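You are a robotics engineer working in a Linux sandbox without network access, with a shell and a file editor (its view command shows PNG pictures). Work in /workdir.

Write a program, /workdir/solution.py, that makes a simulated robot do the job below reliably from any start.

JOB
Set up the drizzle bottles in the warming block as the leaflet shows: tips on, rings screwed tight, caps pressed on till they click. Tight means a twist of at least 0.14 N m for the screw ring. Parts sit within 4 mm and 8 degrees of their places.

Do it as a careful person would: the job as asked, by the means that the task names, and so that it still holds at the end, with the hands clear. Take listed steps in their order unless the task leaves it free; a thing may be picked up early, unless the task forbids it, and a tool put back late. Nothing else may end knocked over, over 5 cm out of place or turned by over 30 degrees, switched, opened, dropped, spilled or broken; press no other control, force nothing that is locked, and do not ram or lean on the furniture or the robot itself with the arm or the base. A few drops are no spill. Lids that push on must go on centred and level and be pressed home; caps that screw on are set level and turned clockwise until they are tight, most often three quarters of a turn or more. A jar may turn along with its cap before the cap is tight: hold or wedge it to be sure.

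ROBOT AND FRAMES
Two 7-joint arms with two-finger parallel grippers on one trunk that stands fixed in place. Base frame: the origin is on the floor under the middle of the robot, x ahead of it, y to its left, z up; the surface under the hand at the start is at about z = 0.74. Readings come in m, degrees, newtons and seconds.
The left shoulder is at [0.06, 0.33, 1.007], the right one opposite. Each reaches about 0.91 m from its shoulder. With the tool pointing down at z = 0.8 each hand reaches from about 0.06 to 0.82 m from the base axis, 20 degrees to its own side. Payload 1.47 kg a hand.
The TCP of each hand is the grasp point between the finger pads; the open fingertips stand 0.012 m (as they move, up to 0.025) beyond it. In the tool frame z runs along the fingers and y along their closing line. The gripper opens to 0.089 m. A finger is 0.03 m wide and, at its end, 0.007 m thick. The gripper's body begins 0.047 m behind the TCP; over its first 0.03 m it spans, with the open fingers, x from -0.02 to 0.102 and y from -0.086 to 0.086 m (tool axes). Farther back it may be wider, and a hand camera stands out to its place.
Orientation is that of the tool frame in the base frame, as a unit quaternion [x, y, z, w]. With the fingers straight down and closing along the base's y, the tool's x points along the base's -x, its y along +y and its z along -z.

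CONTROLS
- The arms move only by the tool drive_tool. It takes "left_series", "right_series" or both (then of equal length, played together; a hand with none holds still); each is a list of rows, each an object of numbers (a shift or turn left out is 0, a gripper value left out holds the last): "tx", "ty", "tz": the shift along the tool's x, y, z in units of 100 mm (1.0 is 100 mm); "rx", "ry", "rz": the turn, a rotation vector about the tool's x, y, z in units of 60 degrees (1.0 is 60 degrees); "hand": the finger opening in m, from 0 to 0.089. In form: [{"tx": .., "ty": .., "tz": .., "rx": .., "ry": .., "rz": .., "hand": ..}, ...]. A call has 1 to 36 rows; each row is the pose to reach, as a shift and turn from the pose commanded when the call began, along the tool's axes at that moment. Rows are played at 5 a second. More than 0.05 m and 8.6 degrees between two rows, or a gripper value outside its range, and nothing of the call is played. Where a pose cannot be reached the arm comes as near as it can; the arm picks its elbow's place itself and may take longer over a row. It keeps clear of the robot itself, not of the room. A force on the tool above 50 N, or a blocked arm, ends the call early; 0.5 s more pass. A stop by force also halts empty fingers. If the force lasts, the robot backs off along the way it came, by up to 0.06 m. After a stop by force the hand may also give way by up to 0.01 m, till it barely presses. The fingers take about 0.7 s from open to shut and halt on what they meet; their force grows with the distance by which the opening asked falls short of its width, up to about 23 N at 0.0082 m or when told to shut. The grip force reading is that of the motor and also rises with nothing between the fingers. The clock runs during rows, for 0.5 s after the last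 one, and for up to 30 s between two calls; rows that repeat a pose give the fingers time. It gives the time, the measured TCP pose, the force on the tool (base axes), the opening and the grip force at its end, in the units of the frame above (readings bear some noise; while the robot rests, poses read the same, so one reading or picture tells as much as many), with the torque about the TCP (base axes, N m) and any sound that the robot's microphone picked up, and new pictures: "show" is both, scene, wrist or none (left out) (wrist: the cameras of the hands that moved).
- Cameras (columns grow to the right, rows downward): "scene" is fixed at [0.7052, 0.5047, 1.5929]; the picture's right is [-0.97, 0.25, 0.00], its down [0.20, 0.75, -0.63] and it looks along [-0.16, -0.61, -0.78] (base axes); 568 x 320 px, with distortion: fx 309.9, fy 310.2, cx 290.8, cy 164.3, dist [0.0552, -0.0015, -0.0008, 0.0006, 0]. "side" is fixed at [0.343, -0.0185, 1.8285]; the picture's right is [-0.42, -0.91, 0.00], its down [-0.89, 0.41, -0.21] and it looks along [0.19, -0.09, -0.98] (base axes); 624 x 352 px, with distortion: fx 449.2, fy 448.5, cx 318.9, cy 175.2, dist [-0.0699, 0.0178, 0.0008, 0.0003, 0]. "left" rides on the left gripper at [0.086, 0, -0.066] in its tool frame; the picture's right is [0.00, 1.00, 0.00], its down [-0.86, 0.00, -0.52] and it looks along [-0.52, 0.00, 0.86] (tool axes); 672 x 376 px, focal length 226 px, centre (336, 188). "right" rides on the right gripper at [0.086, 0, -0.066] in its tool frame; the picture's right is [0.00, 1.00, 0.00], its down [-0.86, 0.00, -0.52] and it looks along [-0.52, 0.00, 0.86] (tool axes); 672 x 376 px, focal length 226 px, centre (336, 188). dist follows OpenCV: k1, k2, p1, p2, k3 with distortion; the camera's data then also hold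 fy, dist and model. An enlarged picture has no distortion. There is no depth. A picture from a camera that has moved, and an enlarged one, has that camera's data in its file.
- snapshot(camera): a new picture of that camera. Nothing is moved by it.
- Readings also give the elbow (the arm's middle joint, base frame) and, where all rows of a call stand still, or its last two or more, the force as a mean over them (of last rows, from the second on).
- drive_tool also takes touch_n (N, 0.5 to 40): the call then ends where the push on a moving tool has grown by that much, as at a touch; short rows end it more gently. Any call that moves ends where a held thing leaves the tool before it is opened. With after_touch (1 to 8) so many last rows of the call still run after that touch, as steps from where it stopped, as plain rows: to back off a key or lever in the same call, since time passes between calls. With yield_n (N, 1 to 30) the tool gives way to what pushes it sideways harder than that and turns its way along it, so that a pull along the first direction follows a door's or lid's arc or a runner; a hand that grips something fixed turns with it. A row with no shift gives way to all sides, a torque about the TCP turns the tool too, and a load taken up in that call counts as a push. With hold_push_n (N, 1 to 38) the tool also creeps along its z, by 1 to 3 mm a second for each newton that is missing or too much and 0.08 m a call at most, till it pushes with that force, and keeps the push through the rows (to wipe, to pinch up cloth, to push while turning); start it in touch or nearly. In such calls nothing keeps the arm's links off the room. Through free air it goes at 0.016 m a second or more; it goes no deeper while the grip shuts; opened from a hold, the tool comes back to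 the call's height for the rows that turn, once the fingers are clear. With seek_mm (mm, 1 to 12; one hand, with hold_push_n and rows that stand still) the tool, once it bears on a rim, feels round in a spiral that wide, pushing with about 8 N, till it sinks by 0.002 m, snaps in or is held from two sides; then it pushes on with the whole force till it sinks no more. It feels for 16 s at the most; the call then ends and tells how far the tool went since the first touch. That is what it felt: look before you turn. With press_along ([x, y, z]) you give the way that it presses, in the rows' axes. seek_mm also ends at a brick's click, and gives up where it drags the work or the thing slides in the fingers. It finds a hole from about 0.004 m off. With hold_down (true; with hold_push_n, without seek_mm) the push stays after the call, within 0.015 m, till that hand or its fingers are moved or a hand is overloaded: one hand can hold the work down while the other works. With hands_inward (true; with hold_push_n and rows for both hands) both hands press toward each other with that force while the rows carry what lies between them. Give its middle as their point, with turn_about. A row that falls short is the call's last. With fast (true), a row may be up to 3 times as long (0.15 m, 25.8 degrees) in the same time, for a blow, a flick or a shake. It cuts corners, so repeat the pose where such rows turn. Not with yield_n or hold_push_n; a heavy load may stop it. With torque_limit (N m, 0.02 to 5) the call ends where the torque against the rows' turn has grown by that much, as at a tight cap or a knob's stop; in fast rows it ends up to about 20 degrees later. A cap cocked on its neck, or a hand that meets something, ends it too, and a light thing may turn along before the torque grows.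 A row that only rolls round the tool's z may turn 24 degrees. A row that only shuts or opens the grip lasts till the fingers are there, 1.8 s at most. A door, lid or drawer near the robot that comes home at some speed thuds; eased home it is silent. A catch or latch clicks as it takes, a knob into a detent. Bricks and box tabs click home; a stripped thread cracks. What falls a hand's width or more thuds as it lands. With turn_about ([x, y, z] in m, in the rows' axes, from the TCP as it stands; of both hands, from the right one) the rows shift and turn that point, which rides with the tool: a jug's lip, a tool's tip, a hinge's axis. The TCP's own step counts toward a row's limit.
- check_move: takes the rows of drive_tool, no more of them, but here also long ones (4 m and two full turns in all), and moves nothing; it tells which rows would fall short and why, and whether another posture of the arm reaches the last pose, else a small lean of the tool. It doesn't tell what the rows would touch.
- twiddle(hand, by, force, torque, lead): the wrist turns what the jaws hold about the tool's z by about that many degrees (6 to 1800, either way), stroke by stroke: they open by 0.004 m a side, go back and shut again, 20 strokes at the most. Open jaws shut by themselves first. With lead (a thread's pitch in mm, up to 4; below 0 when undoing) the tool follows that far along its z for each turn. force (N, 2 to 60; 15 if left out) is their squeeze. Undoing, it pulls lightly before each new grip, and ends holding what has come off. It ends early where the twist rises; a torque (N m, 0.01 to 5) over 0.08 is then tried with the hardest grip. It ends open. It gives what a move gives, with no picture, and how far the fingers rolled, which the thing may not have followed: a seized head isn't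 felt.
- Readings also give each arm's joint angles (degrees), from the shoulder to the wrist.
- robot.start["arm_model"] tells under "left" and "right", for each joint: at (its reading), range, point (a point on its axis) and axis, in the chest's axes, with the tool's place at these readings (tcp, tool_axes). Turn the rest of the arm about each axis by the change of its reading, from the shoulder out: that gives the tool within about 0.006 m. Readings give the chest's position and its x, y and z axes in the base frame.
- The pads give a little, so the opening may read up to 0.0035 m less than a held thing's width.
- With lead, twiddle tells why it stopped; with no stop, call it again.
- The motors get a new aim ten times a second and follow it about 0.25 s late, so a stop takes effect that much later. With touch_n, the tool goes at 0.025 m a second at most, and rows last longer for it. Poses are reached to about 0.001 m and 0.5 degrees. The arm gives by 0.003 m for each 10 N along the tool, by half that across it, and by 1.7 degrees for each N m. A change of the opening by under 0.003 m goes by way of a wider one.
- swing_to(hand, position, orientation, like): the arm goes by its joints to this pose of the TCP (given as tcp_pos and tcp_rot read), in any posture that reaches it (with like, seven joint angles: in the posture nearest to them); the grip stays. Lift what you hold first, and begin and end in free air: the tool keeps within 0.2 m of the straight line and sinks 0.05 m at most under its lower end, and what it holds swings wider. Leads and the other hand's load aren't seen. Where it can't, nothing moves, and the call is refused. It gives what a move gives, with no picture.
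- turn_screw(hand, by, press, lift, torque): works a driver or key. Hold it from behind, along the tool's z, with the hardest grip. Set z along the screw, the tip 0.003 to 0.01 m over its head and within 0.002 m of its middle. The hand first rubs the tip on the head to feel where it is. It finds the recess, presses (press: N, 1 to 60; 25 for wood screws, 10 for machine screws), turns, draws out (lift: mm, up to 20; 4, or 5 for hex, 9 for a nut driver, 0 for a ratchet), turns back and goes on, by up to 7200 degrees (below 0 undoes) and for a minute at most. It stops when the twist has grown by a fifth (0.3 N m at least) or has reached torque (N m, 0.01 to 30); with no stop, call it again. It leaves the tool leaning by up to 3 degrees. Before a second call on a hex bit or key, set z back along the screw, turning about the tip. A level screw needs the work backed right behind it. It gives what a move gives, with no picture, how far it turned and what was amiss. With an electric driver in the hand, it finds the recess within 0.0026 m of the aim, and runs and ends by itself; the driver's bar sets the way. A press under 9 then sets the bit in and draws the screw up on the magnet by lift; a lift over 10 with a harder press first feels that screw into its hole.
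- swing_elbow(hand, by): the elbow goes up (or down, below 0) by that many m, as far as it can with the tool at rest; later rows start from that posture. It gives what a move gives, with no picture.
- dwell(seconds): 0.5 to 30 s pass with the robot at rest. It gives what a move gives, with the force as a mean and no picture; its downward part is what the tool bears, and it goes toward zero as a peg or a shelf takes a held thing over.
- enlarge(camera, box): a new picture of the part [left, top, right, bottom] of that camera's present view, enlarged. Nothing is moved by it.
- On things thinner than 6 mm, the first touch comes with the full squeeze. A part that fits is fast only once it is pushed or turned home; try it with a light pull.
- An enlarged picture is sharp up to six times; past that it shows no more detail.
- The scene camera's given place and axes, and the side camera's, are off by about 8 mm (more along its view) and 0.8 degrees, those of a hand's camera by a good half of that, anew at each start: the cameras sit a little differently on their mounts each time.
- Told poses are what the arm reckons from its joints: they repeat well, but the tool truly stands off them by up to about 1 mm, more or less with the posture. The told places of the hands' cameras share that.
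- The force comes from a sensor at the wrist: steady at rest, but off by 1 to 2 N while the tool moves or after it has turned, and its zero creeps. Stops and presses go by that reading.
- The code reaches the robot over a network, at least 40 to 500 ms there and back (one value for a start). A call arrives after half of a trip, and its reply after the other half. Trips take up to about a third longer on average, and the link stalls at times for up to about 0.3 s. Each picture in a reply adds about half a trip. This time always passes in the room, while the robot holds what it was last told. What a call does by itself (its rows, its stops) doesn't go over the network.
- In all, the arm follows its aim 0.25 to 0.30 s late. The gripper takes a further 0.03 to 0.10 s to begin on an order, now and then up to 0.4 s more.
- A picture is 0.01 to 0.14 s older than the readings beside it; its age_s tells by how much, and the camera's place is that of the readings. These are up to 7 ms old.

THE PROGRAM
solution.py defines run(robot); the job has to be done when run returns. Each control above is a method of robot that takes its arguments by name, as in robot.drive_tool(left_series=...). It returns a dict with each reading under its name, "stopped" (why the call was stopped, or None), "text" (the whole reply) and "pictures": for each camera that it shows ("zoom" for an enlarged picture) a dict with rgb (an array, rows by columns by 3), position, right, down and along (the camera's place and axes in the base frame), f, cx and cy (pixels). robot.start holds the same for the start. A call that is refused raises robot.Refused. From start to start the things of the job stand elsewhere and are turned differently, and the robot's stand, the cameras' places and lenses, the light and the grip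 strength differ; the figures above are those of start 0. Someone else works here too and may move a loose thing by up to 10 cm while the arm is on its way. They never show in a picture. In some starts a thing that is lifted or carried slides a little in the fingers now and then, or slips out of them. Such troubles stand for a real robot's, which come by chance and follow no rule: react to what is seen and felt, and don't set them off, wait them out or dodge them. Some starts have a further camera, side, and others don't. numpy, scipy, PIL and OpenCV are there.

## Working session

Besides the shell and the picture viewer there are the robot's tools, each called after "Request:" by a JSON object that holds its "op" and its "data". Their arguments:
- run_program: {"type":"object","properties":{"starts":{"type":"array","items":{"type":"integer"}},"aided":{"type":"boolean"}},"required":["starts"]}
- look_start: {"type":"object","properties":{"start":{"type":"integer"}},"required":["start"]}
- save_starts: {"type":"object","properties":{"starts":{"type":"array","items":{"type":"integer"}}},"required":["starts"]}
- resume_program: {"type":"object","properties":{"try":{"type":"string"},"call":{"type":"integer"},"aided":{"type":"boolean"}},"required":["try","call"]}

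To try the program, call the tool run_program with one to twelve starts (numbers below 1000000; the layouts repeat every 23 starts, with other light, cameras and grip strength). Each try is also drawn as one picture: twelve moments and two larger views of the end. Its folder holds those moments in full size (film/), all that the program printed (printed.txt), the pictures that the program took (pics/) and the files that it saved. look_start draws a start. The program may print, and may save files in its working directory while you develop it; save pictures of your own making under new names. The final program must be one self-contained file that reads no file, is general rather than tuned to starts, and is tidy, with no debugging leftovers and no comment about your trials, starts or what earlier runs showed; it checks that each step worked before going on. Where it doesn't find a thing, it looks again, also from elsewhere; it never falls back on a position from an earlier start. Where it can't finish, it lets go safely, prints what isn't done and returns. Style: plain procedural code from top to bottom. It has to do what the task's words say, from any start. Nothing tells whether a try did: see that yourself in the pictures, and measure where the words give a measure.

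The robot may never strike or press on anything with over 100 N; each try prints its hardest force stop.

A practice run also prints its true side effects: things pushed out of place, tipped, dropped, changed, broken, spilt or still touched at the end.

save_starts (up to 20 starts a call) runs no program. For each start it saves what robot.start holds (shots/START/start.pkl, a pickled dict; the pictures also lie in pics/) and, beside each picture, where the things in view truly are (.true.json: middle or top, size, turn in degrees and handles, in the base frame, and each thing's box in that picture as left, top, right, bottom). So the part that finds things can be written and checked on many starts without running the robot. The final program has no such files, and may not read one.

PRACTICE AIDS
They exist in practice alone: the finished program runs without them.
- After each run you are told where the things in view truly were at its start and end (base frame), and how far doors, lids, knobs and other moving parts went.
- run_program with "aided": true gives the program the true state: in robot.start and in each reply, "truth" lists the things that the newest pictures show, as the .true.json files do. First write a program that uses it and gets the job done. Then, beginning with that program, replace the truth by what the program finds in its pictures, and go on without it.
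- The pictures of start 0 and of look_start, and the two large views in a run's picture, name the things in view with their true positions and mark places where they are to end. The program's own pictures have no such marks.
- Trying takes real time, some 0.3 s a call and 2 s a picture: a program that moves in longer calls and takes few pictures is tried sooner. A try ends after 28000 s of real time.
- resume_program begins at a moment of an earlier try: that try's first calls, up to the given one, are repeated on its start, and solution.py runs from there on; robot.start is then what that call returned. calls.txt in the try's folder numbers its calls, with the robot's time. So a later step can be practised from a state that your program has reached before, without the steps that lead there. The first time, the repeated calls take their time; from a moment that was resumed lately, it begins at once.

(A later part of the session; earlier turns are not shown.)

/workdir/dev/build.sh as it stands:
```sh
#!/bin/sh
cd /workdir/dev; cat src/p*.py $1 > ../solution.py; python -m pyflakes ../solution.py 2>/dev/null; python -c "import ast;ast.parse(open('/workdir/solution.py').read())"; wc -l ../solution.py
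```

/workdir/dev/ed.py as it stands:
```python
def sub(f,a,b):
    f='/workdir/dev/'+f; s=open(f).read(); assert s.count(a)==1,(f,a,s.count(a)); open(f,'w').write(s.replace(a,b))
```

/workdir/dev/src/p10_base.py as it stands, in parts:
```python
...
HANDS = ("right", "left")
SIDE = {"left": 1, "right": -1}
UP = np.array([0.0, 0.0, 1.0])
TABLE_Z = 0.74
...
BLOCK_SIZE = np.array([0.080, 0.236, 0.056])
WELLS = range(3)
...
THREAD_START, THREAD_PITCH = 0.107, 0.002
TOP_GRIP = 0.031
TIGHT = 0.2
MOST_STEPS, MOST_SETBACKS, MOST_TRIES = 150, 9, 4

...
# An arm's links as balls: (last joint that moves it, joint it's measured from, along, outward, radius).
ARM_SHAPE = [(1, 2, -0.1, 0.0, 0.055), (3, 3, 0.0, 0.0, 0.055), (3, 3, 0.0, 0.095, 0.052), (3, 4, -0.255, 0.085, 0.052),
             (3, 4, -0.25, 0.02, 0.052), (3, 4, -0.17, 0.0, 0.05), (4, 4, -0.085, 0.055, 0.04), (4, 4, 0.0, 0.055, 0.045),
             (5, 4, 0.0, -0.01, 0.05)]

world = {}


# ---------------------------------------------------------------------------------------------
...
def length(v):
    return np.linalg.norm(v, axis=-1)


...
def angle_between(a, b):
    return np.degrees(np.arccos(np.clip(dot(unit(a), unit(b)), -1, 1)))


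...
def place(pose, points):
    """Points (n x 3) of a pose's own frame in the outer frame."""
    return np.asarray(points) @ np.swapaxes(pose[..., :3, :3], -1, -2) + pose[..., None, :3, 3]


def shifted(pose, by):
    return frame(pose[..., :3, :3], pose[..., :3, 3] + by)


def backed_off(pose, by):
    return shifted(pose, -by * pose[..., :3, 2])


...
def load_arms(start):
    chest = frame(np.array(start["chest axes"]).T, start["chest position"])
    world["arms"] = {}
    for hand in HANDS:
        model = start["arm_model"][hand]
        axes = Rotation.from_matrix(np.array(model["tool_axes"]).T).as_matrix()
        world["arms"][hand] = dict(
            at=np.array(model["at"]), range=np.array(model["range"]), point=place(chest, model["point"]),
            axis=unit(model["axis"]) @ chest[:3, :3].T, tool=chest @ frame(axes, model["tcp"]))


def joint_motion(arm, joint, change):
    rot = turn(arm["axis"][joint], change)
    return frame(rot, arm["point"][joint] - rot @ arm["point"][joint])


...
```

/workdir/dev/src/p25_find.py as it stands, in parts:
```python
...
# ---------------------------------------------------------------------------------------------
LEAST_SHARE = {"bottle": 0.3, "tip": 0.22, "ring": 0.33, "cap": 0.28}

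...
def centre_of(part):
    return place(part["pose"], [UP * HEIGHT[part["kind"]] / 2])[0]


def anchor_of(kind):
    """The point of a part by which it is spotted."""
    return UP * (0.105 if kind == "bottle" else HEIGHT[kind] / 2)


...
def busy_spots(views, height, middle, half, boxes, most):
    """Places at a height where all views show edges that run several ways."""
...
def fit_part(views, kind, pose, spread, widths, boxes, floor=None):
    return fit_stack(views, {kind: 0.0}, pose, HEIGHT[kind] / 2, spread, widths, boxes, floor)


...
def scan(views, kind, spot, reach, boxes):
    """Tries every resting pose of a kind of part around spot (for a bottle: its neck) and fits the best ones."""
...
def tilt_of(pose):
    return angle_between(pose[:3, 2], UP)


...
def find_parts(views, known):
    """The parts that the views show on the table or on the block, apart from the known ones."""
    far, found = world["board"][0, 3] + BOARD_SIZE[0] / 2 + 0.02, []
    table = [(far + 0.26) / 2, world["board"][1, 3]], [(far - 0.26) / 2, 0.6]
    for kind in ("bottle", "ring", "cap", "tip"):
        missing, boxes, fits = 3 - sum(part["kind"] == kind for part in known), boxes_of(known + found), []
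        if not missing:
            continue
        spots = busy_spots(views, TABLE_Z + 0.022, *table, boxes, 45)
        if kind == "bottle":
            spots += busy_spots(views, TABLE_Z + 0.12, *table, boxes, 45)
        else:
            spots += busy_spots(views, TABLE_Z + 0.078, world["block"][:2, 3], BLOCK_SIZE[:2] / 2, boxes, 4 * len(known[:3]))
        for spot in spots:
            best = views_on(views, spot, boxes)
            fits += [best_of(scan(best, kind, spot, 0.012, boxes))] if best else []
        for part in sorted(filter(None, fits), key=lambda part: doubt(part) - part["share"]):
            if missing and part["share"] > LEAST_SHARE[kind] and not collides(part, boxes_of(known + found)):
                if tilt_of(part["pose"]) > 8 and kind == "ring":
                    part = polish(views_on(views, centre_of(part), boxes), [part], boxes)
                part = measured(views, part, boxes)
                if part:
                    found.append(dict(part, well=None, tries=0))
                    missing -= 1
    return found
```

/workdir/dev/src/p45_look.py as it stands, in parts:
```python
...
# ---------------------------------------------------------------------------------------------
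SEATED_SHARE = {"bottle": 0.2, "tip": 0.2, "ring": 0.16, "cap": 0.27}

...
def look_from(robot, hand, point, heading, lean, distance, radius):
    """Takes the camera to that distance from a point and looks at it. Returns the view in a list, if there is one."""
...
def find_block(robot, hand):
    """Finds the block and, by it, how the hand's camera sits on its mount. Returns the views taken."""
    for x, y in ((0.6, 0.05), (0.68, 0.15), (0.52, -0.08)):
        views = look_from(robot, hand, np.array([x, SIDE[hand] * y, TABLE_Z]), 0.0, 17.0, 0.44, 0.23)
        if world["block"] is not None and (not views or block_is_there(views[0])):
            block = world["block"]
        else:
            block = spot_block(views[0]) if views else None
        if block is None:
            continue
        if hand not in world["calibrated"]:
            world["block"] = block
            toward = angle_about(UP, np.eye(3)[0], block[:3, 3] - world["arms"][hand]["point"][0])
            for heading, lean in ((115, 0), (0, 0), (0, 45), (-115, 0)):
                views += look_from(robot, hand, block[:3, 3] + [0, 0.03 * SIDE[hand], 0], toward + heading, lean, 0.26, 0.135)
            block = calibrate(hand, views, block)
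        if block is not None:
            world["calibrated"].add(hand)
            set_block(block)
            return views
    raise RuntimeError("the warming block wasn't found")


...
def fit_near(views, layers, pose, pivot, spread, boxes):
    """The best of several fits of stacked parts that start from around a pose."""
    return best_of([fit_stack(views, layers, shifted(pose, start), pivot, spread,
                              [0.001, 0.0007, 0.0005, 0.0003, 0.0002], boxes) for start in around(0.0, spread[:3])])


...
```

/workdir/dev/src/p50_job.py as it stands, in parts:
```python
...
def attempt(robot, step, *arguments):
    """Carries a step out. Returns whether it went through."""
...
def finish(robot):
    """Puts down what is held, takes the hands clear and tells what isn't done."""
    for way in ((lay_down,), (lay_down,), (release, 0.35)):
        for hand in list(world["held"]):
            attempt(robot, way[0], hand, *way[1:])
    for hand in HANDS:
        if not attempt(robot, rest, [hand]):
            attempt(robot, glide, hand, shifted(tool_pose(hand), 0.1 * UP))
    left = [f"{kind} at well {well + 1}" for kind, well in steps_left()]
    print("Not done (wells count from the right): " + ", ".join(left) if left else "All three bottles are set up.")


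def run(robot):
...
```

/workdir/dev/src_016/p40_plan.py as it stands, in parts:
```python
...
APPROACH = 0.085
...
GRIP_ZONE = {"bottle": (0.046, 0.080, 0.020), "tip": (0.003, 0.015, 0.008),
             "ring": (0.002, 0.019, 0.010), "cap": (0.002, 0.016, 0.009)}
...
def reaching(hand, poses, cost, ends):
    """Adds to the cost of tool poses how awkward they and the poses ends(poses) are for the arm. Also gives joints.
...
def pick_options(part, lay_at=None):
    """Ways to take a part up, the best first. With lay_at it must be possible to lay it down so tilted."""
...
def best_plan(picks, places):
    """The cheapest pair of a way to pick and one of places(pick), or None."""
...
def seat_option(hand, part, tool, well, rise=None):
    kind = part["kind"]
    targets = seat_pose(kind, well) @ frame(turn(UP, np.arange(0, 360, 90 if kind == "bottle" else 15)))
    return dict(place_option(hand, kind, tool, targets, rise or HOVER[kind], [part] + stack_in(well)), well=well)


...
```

```bash
cd /workdir/runs; for s in 2 68; do echo == $s; grep -v "^ *[0-9.]* *\(ring\|cap\|tip\|bottle\) .* t[0-9]* err\|plan \|held \|grip #\|close #" 017_start$s/log.txt | cut -c1-135 | grep -A7 "INJECT\|SETBACK\|PRESS\|TAKE OFF\|LEANT\|REFUSED" | head -120; done
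```

```text
== 2
 408.2 INJECT forget bottle
 408.2 SUPPOSE ('bottle', 0)
 408.2 SETBACK no bottle is at hand
 411.5 REVIEW 0
 424.6    inspect #63 0.37 -0.8 moved[-1.5 -2.7] err[-1.1 -0.4 -1.8] tilt 0/0
 424.6 TAKE tip  [434. -42. 747.] t107 left w2 c7.6 pick7 b100
 453.0 SEAT tip left 2 c1.0
 461.6    seat #67 True moved[0.3 1.3 1.9] 0.44 err[-0.1  0.4  1. ] tilt 1/0
 469.0    feel short 6.2 F[0.2, -0.8, 1.3] open 0.02 touch
 474.6    inspect #70 0.69 -1.0 moved[-0.7 -0.5] err[ 0.1 -0.6  0. ] tilt 0/0
 474.6 INJECT loose tip
 474.6 TAKE OFF tip 2
 483.9    inspect #72 0.66 -2.3 moved[0.4 1.4] err[ 0.5  0.8 -1.3] tilt 0/0
 492.9 SEAT tip left 2 c0.0
 497.4    seat #74 True moved[-0.4  1.  -2.1] 0.61 err[-0.2  2.4 -1.1] tilt 1/0
 503.9    feel short 6.3 F[0.0, 0.0, 0.2] open 0.0208 touch
 509.7    inspect #77 0.54 0.6 moved[0.3 0. ] err[ 0.1  0.8 -0.5] tilt 0/0
 509.7 TAKE tip  [652. 236. 771.] t0 left w1 c0.5 pick0 b0
 528.2 SEAT tip left 1 c0.1
--
 767.3 INJECT no tip
 806.5 survey ['pink', 'white', 'dark'] block [565.5  81.4 807. ] cpu26
 806.5 TAKE OFF ring 0
 846.8    inspect #114 0.38 -0.9 moved[0.2 0. ] err[-0.7 -0.4 -2. ] tilt 1/0
 855.0    twiddle -771.0 6 None None [0.5644, 0.0033, 0.8983] [0.3, -0.2, 2.1] -154.6
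 925.4    twiddle -730.0 5 None None [0.5644, 0.004, 0.9027] [0.3, -0.1, 2.6] -163.0
1006.9 LAY ring None
1006.9    heard thud
1053.5 survey ['pink', 'white', 'dark'] block [565.5  81.4 807. ] cpu28
1053.5 SUPPOSE ('tip', 0)
1053.5 SETBACK no tip is at hand
1083.8 REVIEW 0
1098.3    inspect #126 0.53 -0.2 moved[-0.4 -0.3] err[-1.5 -0.  -1.3] tilt 0/0
1098.3 TAKE ring  [ 509. -102.  760.] t0 left w2 c0.2 pick0 b0
1127.7 SEAT ring left 2 c0.1
1137.1    seat #130 True moved[-0.4  0.1 -0. ] 0.52 err[-0.2  0.9 -1.1] tilt 0/0
1145.7    feel short 6.6 F[0.2, -0.2, 0.0] open 0.0348 touch
1151.5    inspect #133 0.49 0.2 moved[-0.2 -1.3] err[ 0.6  0.6 -0.9] tilt 1/0
--
1671.9 INJECT forget ring
1671.9 SUPPOSE ('ring', 1)
1671.9 SETBACK no ring is at hand
1674.4 REVIEW 1
1679.6    inspect #161 0.36 -4.5 moved[-0.5 -0.3] err[-0.3  1.4 -0.5] tilt 1/0
1679.6 TIGHTEN 1
1684.9    inspect #163 0.36 -4.8 moved[ 0.1 -0.1] err[-0.2  1.2 -0.7] tilt 1/0
1692.9    twiddle 1.0 2 the twist at the wrist rose to the torque asked for None [0.5656, 0.0823, 0.9] [0.2, 0.2, -0.2] 91.0
1709.7    inspect #165 0.37 -0.8 moved[-0.2 -0.5] err[-0.4  0.8 -1.2] tilt 1/0
1709.7 TAKE cap  [ 570. -227.  760.] t0 right w0 c0.4 pick0 b0
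--
1760.1 INJECT loose cap
1760.1 PRESS HOME 0
1770.8    inspect #174 0.85 -1.6 moved[ 0.3 -0.3] err[-0.5 -0.9 -2.5] tilt 0/0
1778.8    feel short 12.0 F[-0.4, -0.1, 0.3] open 0.014 touch
1781.2    feel short 11.8 F[-2.3, -1.7, 15.3] open 0.014 
1783.4    feel short 3.0 F[-2.3, -1.6, 18.7] open 0.0136 
1789.4    inspect #176 0.66 -0.6 moved[-0.2  1.4] err[-0.7 -0.5 -1.6] tilt 0/0
1789.4 TAKE cap  [ 749. -253.  760.] t0 right w1 c1.6 pick10 b10
1806.6 SEAT cap right 1 c0.1
--
1824.6 INJECT loose cap
1824.6 PRESS HOME 1
1836.6    inspect #185 0.57 0.3 moved[1.4 1.1] err[ 0.6  1.  -1.1] tilt 0/0
1844.7    feel short 11.9 F[-0.3, 0.4, 0.4] open 0.0136 touch
1846.9    feel short 12.2 F[-2.3, 2.1, 16.0] open 0.0136 
1849.2    feel short 7.1 F[-3.4, 1.7, 24.8] open 0.0136 
1855.4    inspect #187 0.56 -0.1 moved[ 0.2 -0.8] err[-0.2  1.2 -1.5] tilt 0/0
1855.4 TAKE cap  [488. 162. 760.] t0 right w2 c2.3 pick20 b-20
1881.1 SEAT cap right 2 c0.1
--
2024.4 INJECT forget cap
2024.4 SUPPOSE ('cap', 2)
2024.4 SETBACK no cap is at hand
2026.3 REVIEW 2
2045.5    inspect #210 0.71 -0.5 moved[-0.7  1.2] err[-0.5  0.7 -1.3] tilt 0/0
2045.5 PRESS HOME 2
2050.6    inspect #212 0.81 -0.8 moved[ 0.2 -0.1] err[-0.3  0.6 -1.6] tilt 1/0
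2058.7    feel short 12.0 F[-0.5, 0.3, 0.7] open 0.0136 touch
2061.4    feel short 11.9 F[-0.1, 0.5, 0.0] open 0.0136 touch
2063.6    feel short 11.6 F[-4.7, 1.8, 17.3] open 0.0136 
2069.6    inspect #214 0.73 -1.3 moved[-0.2 -0.8] err[-0.5  0.8 -2.1] tilt 1/0
2074.2 END [] cpu280 MB 366
== 68
 123.2 SETBACK a bottle wasn't grasped
 124.8 TAKE bottle pink [699. 288. 812.] t0 left w0 c1.5 pick20 b20
 152.2 SEAT bottle left 0 c0.4
 157.8    seat #22 True moved[ 0.3  0.4 -0.5] 0.9 [615.3 -69.5 807.3]
 168.7    feel short 5.3 F[-0.1, 0.2, -0.4] open 0.044 touch
 174.4    inspect #25 0.46 0.0 moved[0.7 0.3] err[-0.2  0.7 -0.6] tilt 0/0
 174.4 TAKE bottle dark [ 721. -135.  810.] t0 right w2 c0.6 pick10 b10
 201.7 SEAT bottle right 2 c0.1
--
 234.8 SETBACK a bottle isn't where it was seen
 275.3 survey ['pink', 'white', 'dark'] block [614.4 -69.9 806.6] cpu44
 275.3 TAKE bottle white [442. 313. 761.] t90 left w1 c8.0 pick20 b70
 324.0 SEAT bottle left 1 c2.4
 330.5    REFUSED swing_to it found no way there; nothing moved
 339.9    seat #48 True moved[1.6 0.7 1.2] 0.43 [615.9 -69.2 807.8]
 350.0    feel short 6.3 F[-0.3, 0.0, 0.1] open 0.044 touch
 355.8    inspect #51 0.60 0.5 moved[-0.3 -0.6] err[0.7 0.2 0.3] tilt 0/0
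 355.8 INJECT forget bottle
 355.8 SUPPOSE ('bottle', 1)
 355.8 SETBACK no bottle is at hand
 361.3 REVIEW 1
 377.4    inspect #53 0.45 -2.3 moved[-1.6 -0.5] err[-0.6  0.7 -2.5] tilt 1/0
 377.4 TAKE tip  [ 579. -400.  770.] t0 right w0 c0.4 pick0 b0
 398.6 SEAT tip right 0 c0.0
 405.6    seat #57 True moved[-1.1 -2.6 -1.5] 0.50 err[-0.9 -0.8 -1.7] tilt 1/0
 412.7    feel short 5.8 F[-0.4, 0.4, 0.4] open 0.0204 touch
 418.5    inspect #60 0.66 0.2 moved[-0.1  1.2] err[-1.2  0.1 -1.6] tilt 0/0
 418.5 INJECT loose tip
 418.5 TAKE OFF tip 0
 424.1    inspect #62 0.61 0.2 moved[ 0.3 -0.4] err[-0.9 -0.3 -1.5] tilt 0/0
 433.3 SEAT tip right 0 c0.0
 437.4    seat #64 True moved[0.1 0.1 0.2] 0.45 err[-0.8 -0.6 -1.5] tilt 1/0
 444.2    feel short 4.6 F[0.0, 0.2, 0.6] open 0.0204 touch
 450.1    inspect #67 0.66 -0.1 moved[-0.3  0.8] err[-0.4 -0.2 -1.6] tilt 0/0
 450.1 TAKE tip  [630.  81. 772.] t0 left w2 c2.1 pick10 b-10
 478.3 SEAT tip left 2 c0.1
--
 739.7 INJECT no tip
 779.9 survey ['pink', 'white', 'dark'] block [615.9 -69.2 807.8] cpu24
 779.9 TAKE OFF ring 2
 811.2    inspect #104 0.28 0.6 moved[-0.1  0.5] err[-0.1 -0.2 -0.3] tilt 1/0
 819.9    twiddle -761.0 6 None None [0.6145, 0.0067, 0.8987] [-0.3, 0.2, 0.4] 154.3
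 890.4    twiddle -730.0 5 None None [0.6149, 0.0065, 0.904] [-0.5, 0.3, 0.5] 162.5
 971.9 LAY ring None
 981.0    feel short 5.4 F[-0.1, 0.2, 0.2] open 0.036 touch
 983.6 SUPPOSE ('tip', 2)
 983.6 SETBACK no tip is at hand
 986.6 REVIEW 2
 994.8    inspect #106 0.60 -0.1 moved[-2.1 -0. ] err[-0.6 -0.5 -1. ] tilt 0/0
 994.8 TAKE ring  [ 760. -408.  762.] t0 right w0 c1.8 pick0 b0
1025.2 SEAT ring right 0 c0.1
1034.9    seat #110 True moved[ 0.1  0.1 -0.6] 0.46 err[-0.3  0.1 -2.1] tilt 0/0
1043.4    feel short 6.6 F[-0.1, -0.3, 0.6] open 0.0349 touch
1049.1    tip_shows 0.32
--
1564.8 INJECT forget ring
1564.8 SUPPOSE ('ring', 2)
1564.8 SETBACK no ring is at hand
1568.2 REVIEW 2
1573.6    inspect #141 0.27 -4.7 moved[ 0.2 -1.1] err[-0.4 -0.8 -0.2] tilt 1/0
1573.6 TIGHTEN 2
1579.5    inspect #143 0.33 -4.6 moved[0.1 0.2] err[-0.3 -0.6 -0.2] tilt 1/0
1587.4    twiddle 2.0 2 the twist at the wrist rose to the torque asked for None [0.6149, 0.0052, 0.8993] [0.0, 0.1, -0.4] 109.7
1604.5    inspect #145 0.31 0.1 moved[0.6 0.6] err[ 0.4 -0.1  0.1] tilt 1/0
1604.5 TAKE cap  [753. -28. 760.] t0 right w1 c2.7 pick20 b20
--
1651.7 INJECT loose cap
1651.7 PRESS HOME 1
1659.8    inspect #154 0.71 -0.8 moved[0.2 0.2] err[-0.9  0.7 -2.3] tilt 0/0
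1668.2    feel short 11.8 F[0.0, -0.3, 0.3] open 0.0136 touch
1670.4    feel short 11.7 F[-2.3, -1.2, 14.9] open 0.0136 
1672.6    feel short 6.7 F[-1.5, -0.3, 20.2] open 0.0136 
1678.8    inspect #156 0.75 -0.6 moved[0.9 0.7] err[-1.   0.4 -2.1] tilt 0/0
1678.8 TAKE cap  [ 727. -333.  760.] t0 right w0 c0.2 pick0 b0
1702.6 SEAT cap right 0 c0.0
--
1727.8 INJECT loose cap
1727.8 PRESS HOME 0
1738.2    inspect #165 0.75 -0.0 moved[ 0.1 -0.2] err[-1.  -0.2 -1.8] tilt 0/0
1746.5    feel short 11.8 F[0.1, -0.2, 0.5] open 0.0136 touch
1749.1    feel short 11.9 F[-0.3, -0.2, 0.7] open 0.0136 touch
1751.3    feel short 11.7 F[-2.2, -1.0, 16.3] open 0.0136 
1757.5    inspect #167 0.75 0.4 moved[0.  0.6] err[-0.9  0.5 -1.3] tilt 0/0
1757.5 TAKE cap  [488. -44. 750.] t0 left w2 c0.3 pick0 b0
1783.0 SEAT cap left 2 c0.2
--
1801.8 INJECT forget cap
1801.8 SUPPOSE ('cap', 2)
1801.8 SETBACK no cap is at hand
1803.7 REVIEW 2
1812.1    inspect #176 0.67 -0.1 moved[-0.9 -0.4] err[-0.1  0.3 -0.2] tilt 0/0
1812.1 PRESS HOME 2
1817.5    inspect #178 0.77 -0.2 moved[-0.1  0.1] err[-0.2  0.4 -0.3] tilt 0/0
1825.8    feel short 12.0 F[-0.3, 0.1, 0.3] open 0.014 touch
1828.2    feel short 11.8 F[-2.9, 2.0, 14.7] open 0.014 
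1830.4    feel short 7.6 F[-3.4, 2.0, 24.0] open 0.0136 
1837.0    inspect #180 0.56 0.2 moved[1.  0.4] err[-0.2  0.8  0.1] tilt 0/0
1841.9 END [] cpu204 MB 356
```

```bash
cd /workdir/dev; awk 'length>120{print FILENAME":"FNR": "$0}' src/p*.py; ./build.sh; python - <<'E'
import ast,re
src=open('/workdir/solution.py').read(); t=ast.parse(src)
names=[n.name for n in t.body if isinstance(n,ast.FunctionDef)]+[x.id for n in t.body if isinstance(n,ast.Assign) for tt in n.targets for x in ast.walk(tt) if isinstance(x,ast.Name)]
print([n for n in names if len(re.findall(r'\b'+n+r'\b',src))<2])
E
grep -n -i "trial\|debug\|start [0-9]\|earlier\|truth\|open(" ../solution.py
```

```text
src/p10_base.py:59:              (3, 4, -0.25, 0.02, 0.052), (3, 4, -0.17, 0.0, 0.05), (4, 4, -0.085, 0.055, 0.04), (4, 4, 0.0, 0.055, 0.045),
src/p10_base.py:164:     links = list(itertools.accumulate((joint_motion(arm, k, joints[..., k] - arm["at"][k]) for k in range(7)), np.matmul))
src/p10_base.py:214:     cost = (3.0 * (1 - hoist) + np.sum(np.clip(1 - slack / 50.0, 0, 1) ** 2, -1) * 2.0 + np.clip(2 - off_wall / 0.03, 0, None) ** 2
src/p25_find.py:137:     return [fit_part(views, kind, pose, [0.004, 0.004, 0.002, 8, 8, 8], [0.002, 0.0015, 0.001, 0.0005, 0.0003], boxes, floor)
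src/p25_find.py:246:             spots += busy_spots(views, TABLE_Z + 0.078, world["block"][:2, 3], BLOCK_SIZE[:2] / 2, boxes, 4 * len(known[:3]))
src/p40_plan.py:38:         within = np.minimum(0.0145 - np.abs(on_axis[..., 0]), np.minimum(end - on_axis[..., 2], on_axis[..., 2] + 0.008))
src/p40_plan.py:43:         cost = 6 * (1 - np.minimum(hold, 1)) + 40 * np.abs(across) + abs(lean) / 40 + 1.5 * (kind == "ring" and lean != 0)
src/p40_plan.py:94:         joints, total = reaching(hand, poses, cost, [lambda p: backed_off(p, APPROACH), lambda p: shifted(p, 0.05 * UP)])
src/p40_plan.py:208:     return best_plan(pick_options(part), lambda pick: [seat_option(pick["hand"], part, pick["tool"], well) for well in wells])
src/p40_plan.py:240:     world["parts"] = [dict(kind=kind, pose=shifted(well_floor(well), SEAT[kind] * UP)) for kind in SEAT for well in WELLS]
src/p45_look.py:55:     shifts = np.array([[0, 0, 0], [0, 35, 0], [0, -35, 0], [0, 20, -15], [0, -20, -15], [35, 0, -5], [-35, 0, -5]]) / 1000
src/p45_look.py:111:                 views += look_from(robot, hand, block[:3, 3] + [0, 0.03 * SIDE[hand], 0], toward + heading, lean, 0.26, 0.135)
src/p45_look.py:141:     fits = sorted(scan(views, kind, place(part["pose"], [anchor_of(kind)])[0], 0.02, boxes), key=lambda fit: -fit["share"])
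src/p45_look.py:147:     same = length(centre_of(fit) - centre_of(part)) < 0.01 and angle_between(fit["pose"][:3, 2], part["pose"][:3, 2]) < 30
src/p45_look.py:201:     fit = fit_near([view], {kind: 0.0}, part["pose"], sum(GRIP_ZONE[kind][:2]) / 2, [0.0012, 0.0012, 0.003, 2, 2, 1], [])
src/p45_look.py:207:     """Measures a seated part from where the hand is. Returns how far it stands over its noted place, or None if it's gone.
src/p50_job.py:295:     loose = sorted((part for part in world["parts"] if part["well"] is None), key=lambda part: (part["tries"], -tilt_of(part["pose"])))
1891 ../solution.py
[]
```

```bash
cd /workdir/dev; cp -r src src_017; sed -n 56,61p src/p10_base.py; sed -n 212,217p src/p10_base.py; cat > e4.py <<'E'
from ed import sub
B='src/p10_base.py'; F='src/p25_find.py'; P='src/p40_plan.py'; L='src/p45_look.py'; J='src/p50_job.py'
s=open(B).read(); a=s.index('ARM_SHAPE = ['); b=s.index('\n\nworld = {}')
s=s[:a]+'''ARM_SHAPE = [(1, 2, -0.1, 0.0, 0.055), (3, 3, 0.0, 0.0, 0.055), (3, 3, 0.0, 0.095, 0.052),
             (3, 4, -0.255, 0.085, 0.052), (3, 4, -0.25, 0.02, 0.052), (3, 4, -0.17, 0.0, 0.05),
             (4, 4, -0.085, 0.055, 0.04), (4, 4, 0.0, 0.055, 0.045), (5, 4, 0.0, -0.01, 0.05)]'''+s[b:]
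s=s.replace('\n\nworld = {}','\n\n# All that is known of the robot and the room during one run.\nworld = {}')
open(B,'w').write(s)
sub(B,'''    links = list(itertools.accumulate((joint_motion(arm, k, joints[..., k] - arm["at"][k]) for k in range(7)), np.matmul))
''','''    motions = (joint_motion(arm, k, joints[..., k] - arm["at"][k]) for k in range(7))
    links = list(itertools.accumulate(motions, np.matmul))
''')
sub(B,''' * 2.0 + np.clip(2 - off_wall / 0.03, 0, None) ** 2
            + np.clip((length(reach) - 0.59) / 0.04, 0, None) ** 2 + np.clip(np.abs(joints[..., 4]) / 30 - 2.5, 0, None)
''',''' * 2.0
            + np.clip(2 - off_wall / 0.03, 0, None) ** 2 + np.clip((length(reach) - 0.59) / 0.04, 0, None) ** 2
            + np.clip(np.abs(joints[..., 4]) / 30 - 2.5, 0, None)
''')
sub(F,'''    return [fit_part(views, kind, pose, [0.004, 0.004, 0.002, 8, 8, 8], [0.002, 0.0015, 0.001, 0.0005, 0.0003], boxes, floor)
''','''    spread, widths = [0.004, 0.004, 0.002, 8, 8, 8], [0.002, 0.0015, 0.001, 0.0005, 0.0003]
    return [fit_part(views, kind, pose, spread, widths, boxes, floor)
''')
sub(F,'''            spots += busy_spots(views, TABLE_Z + 0.078, world["block"][:2, 3], BLOCK_SIZE[:2] / 2, boxes, 4 * len(known[:3]))
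''','''            spots += busy_spots(views, TABLE_Z + 0.078, *block, boxes, 4 * len(known[:3]))
''')
sub(F,'''[(far - 0.26) / 2, 0.6]
''','''[(far - 0.26) / 2, 0.6]
    block = world["block"][:2, 3], BLOCK_SIZE[:2] / 2
''')
sub(P,'''        within = np.minimum(0.0145 - np.abs(on_axis[..., 0]), np.minimum(end - on_axis[..., 2], on_axis[..., 2] + 0.008))
''','''        within = np.min([0.0145 - np.abs(on_axis[..., 0]), end - on_axis[..., 2], on_axis[..., 2] + 0.008], 0)
''')
sub(P,'''        cost = 6 * (1 - np.minimum(hold, 1)) + 40 * np.abs(across) + abs(lean) / 40 + 1.5 * (kind == "ring" and lean != 0)
''','''        cost = 6 * (1 - np.minimum(hold, 1)) + 40 * np.abs(across) + abs(lean) / 40
        cost += 1.5 * (kind == "ring" and lean != 0)
''')
sub(P,'''    for hand in HANDS:
        joints, total = reaching(hand, poses, cost, [lambda p: backed_off(p, APPROACH), lambda p: shifted(p, 0.05 * UP)])
''','''    ends = [lambda pose: backed_off(pose, APPROACH), lambda pose: shifted(pose, 0.05 * UP)]
    for hand in HANDS:
        joints, total = reaching(hand, poses, cost, ends)
''')
sub(P,'''    return best_plan(pick_options(part), lambda pick: [seat_option(pick["hand"], part, pick["tool"], well) for well in wells])
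''','''    return best_plan(pick_options(part),
                     lambda pick: [seat_option(pick["hand"], part, pick["tool"], well) for well in wells])
''')
sub(P,'''SEAT[kind] * UP)) for kind in SEAT for well in WELLS]
''','''SEAT[kind] * UP))
                      for kind in SEAT for well in WELLS]
''')
sub(L,'''    shifts = np.array([[0, 0, 0], [0, 35, 0], [0, -35, 0], [0, 20, -15], [0, -20, -15], [35, 0, -5], [-35, 0, -5]]) / 1000
''','''    shifts = np.array([[0, 0, 0], [0, 0.035, 0], [0, -0.035, 0], [0, 0.02, -0.015], [0, -0.02, -0.015],
                       [0.035, 0, -0.005], [-0.035, 0, -0.005]])
''')
sub(L,'''            for heading, lean in ((115, 0), (0, 0), (0, 45), (-115, 0)):
                views += look_from(robot, hand, block[:3, 3] + [0, 0.03 * SIDE[hand], 0], toward + heading, lean, 0.26, 0.135)
''','''            point = block[:3, 3] + [0, 0.03 * SIDE[hand], 0]
            for heading, lean in ((115, 0), (0, 0), (0, 45), (-115, 0)):
                views += look_from(robot, hand, point, toward + heading, lean, 0.26, 0.135)
''')
sub(L,'''    fits = sorted(scan(views, kind, place(part["pose"], [anchor_of(kind)])[0], 0.02, boxes), key=lambda fit: -fit["share"])
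''','''    fits = scan(views, kind, place(part["pose"], [anchor_of(kind)])[0], 0.02, boxes)
    fits.sort(key=lambda fit: -fit["share"])
''')
sub(L,'''    same = length(centre_of(fit) - centre_of(part)) < 0.01 and angle_between(fit["pose"][:3, 2], part["pose"][:3, 2]) < 30
''','''    same = (length(centre_of(fit) - centre_of(part)) < 0.01
            and angle_between(fit["pose"][:3, 2], part["pose"][:3, 2]) < 30)
''')
sub(L,'''    fit = fit_near([view], {kind: 0.0}, part["pose"], sum(GRIP_ZONE[kind][:2]) / 2, [0.0012, 0.0012, 0.003, 2, 2, 1], [])
''','''    pivot = sum(GRIP_ZONE[kind][:2]) / 2
    fit = fit_near([view], {kind: 0.0}, part["pose"], pivot, [0.0012, 0.0012, 0.003, 2, 2, 1], [])
''')
sub(L,'''    """Measures a seated part from where the hand is. Returns how far it stands over its noted place, or None if it's gone.
''','''    """Measures a seated part. Returns how far it stands over its noted place, or None if it's gone.
''')
sub(J,'''    loose = sorted((part for part in world["parts"] if part["well"] is None), key=lambda part: (part["tries"], -tilt_of(part["pose"])))
''','''    loose = [part for part in world["parts"] if part["well"] is None]
    loose.sort(key=lambda part: (part["tries"], -tilt_of(part["pose"])))
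''')
sub(J,'''    for way in ((lay_down,), (lay_down,), (release, 0.35)):
        for hand in list(world["held"]):
            attempt(robot, way[0], hand, *way[1:])
''','''    for step, *arguments in ((lay_down,), (lay_down,), (release, 0.35)):
        for hand in list(world["held"]):
            attempt(robot, step, hand, *arguments)
''')
sub(L,'SEATED_SHARE = {','# The share of its outline that must lie on edges for a seated part to count as there.\nSEATED_SHARE = {')
sub(F,'LEAST_SHARE = {','# The share of its outline that must lie on edges for a loose part to count as found.\nLEAST_SHARE = {')
sub(B,'TOP_GRIP = 0.031\nTIGHT = 0.2\n','# The height of the TCP over the foot of a part gripped from above, and the twist (N m) that a ring is given.\nTOP_GRIP, TIGHT = 0.031, 0.2\n')
E
python e4.py; awk 'length>120{print FILENAME":"FNR": "$0}' src/p*.py; ./build.sh; export OMP_NUM_THREADS=1 OPENBLAS_NUM_THREADS=1; (python t29.py 1 0 5 8 11 14 15 > o1.txt 2>&1 & python t31.py 015:29 015:41 015:30 014:17 012:22 012:13 > o2.txt 2>&1; wait); cat o1.txt o2.txt
```

```text
WIDE_OPEN = 0.089
# An arm's links as balls: (last joint that moves it, joint it's measured from, along, outward, radius).
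ARM_SHAPE = [(1, 2, -0.1, 0.0, 0.055), (3, 3, 0.0, 0.0, 0.055), (3, 3, 0.0, 0.095, 0.052), (3, 4, -0.255, 0.085, 0.052),
             (3, 4, -0.25, 0.02, 0.052), (3, 4, -0.17, 0.0, 0.05), (4, 4, -0.085, 0.055, 0.04), (4, 4, 0.0, 0.055, 0.045),
             (5, 4, 0.0, -0.01, 0.05)]

    hoist = dot(unit(np.cross(np.cross(reach, elbow_at), reach)), unit(np.cross(np.cross(reach, UP), reach)))
    off_wall = (shoulder + elbow_at + 0.095 * SIDE[hand] * apply(upper, axis[3]))[..., 1] - 0.052 - wall_y()
    cost = (3.0 * (1 - hoist) + np.sum(np.clip(1 - slack / 50.0, 0, 1) ** 2, -1) * 2.0 + np.clip(2 - off_wall / 0.03, 0, None) ** 2
            + np.clip((length(reach) - 0.59) / 0.04, 0, None) ** 2 + np.clip(np.abs(joints[..., 4]) / 30 - 2.5, 0, None)
            + 0.3 * np.sum((joints[..., [0, 2, 4]] / 120.0) ** 2, -1))
    if near is not None:
1908 ../solution.py
== 0
All three bottles are set up.
    b b b t t t(6) r r r c c c
   wall 0.086 [ 0  0 44 12  2] 35 s
== 5
All three bottles are set up.
    b b b t t t r r r c~(5) c c c
   wall 0.078 [ 0  0 40 15  6] 39 s
== 8
All three bottles are set up.
    b b b t~(7) t(7) t t r r r c~ c c c
   wall 0.037 [ 0  0 48 14  4] 28 s
== 11
   lack poise left 0.035 3
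   lack seat left 0.036 4
All three bottles are set up.
    b b b t t t r(5) r r c c c
   wall 0.127 [ 0  0 41 13  4] 22 s
== 14
   near wall [0.017, 0.249] ['travel', 'look_from', 'find_block'] [  54.  -21.  -29.  125.  -10.   73. -150.] [ 26. -13.   3. 117. -11.  71. -87.] [ 0.46 -0.15  1.06]
All three bottles are set up.
    b b b t t t r r r c c c
   wall 0.017 [ 0  0 40 13  3] 35 s
== 15
All three bottles are set up.
    b b b t t t r r r c c c
   wall 0.076 [ 0  0 44 12  3] 39 s
015:29 12 bd0.61 bp0.60 bw0.54 r0.57 r0.56 r0.53 c0.74 c0.74 c0.49 t0.54 t0.47 t0.41 55s 502
015:41 12 bd0.67 bw0.60 bp0.43 r0.64 r0.64 r0.63 c0.84 c0.83 c0.72 t0.68 t0.52 t0.46 50s 539
015:30 12 bd0.54 bp0.46 bw0.46 r0.62 r0.58 r0.58 c0.75 c0.66 c0.57 t0.57 t0.54 t0.42 44s 539
014:17 12 bp0.55 bw0.55 bd0.47 r0.62 r0.59 r0.59 c0.82 c0.71 c0.52 t0.62 t0.54 t0.53 48s 539
012:22 12 bd0.60 bp0.57 bw0.50 r0.71 r0.66 r0.51 c0.76 c0.74 c0.59 t0.57 t0.51 t0.51 51s 539
012:13 12 bd0.63 bw0.46 bp0.41 r0.56 r0.44 r0.49 c0.63 c0.60 c0.57 t0.52 t0.49 t0.24!365 53s 539
```

```bash
cd /workdir/dev; cp -r src src_018; ./build.sh; md5sum ../solution.py; tail -5 ../solution.py
```

```text
1908 ../solution.py
b015d0a898cabe8f3c756ec5519423f7  ../solution.py
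        if len(steps_left()) < fewest_left and not world["doubtful"]:
            fewest_left, setbacks = len(steps_left()), 0
        if fewest_left == 0 or setbacks > MOST_SETBACKS:
            break
    finish(robot)
```

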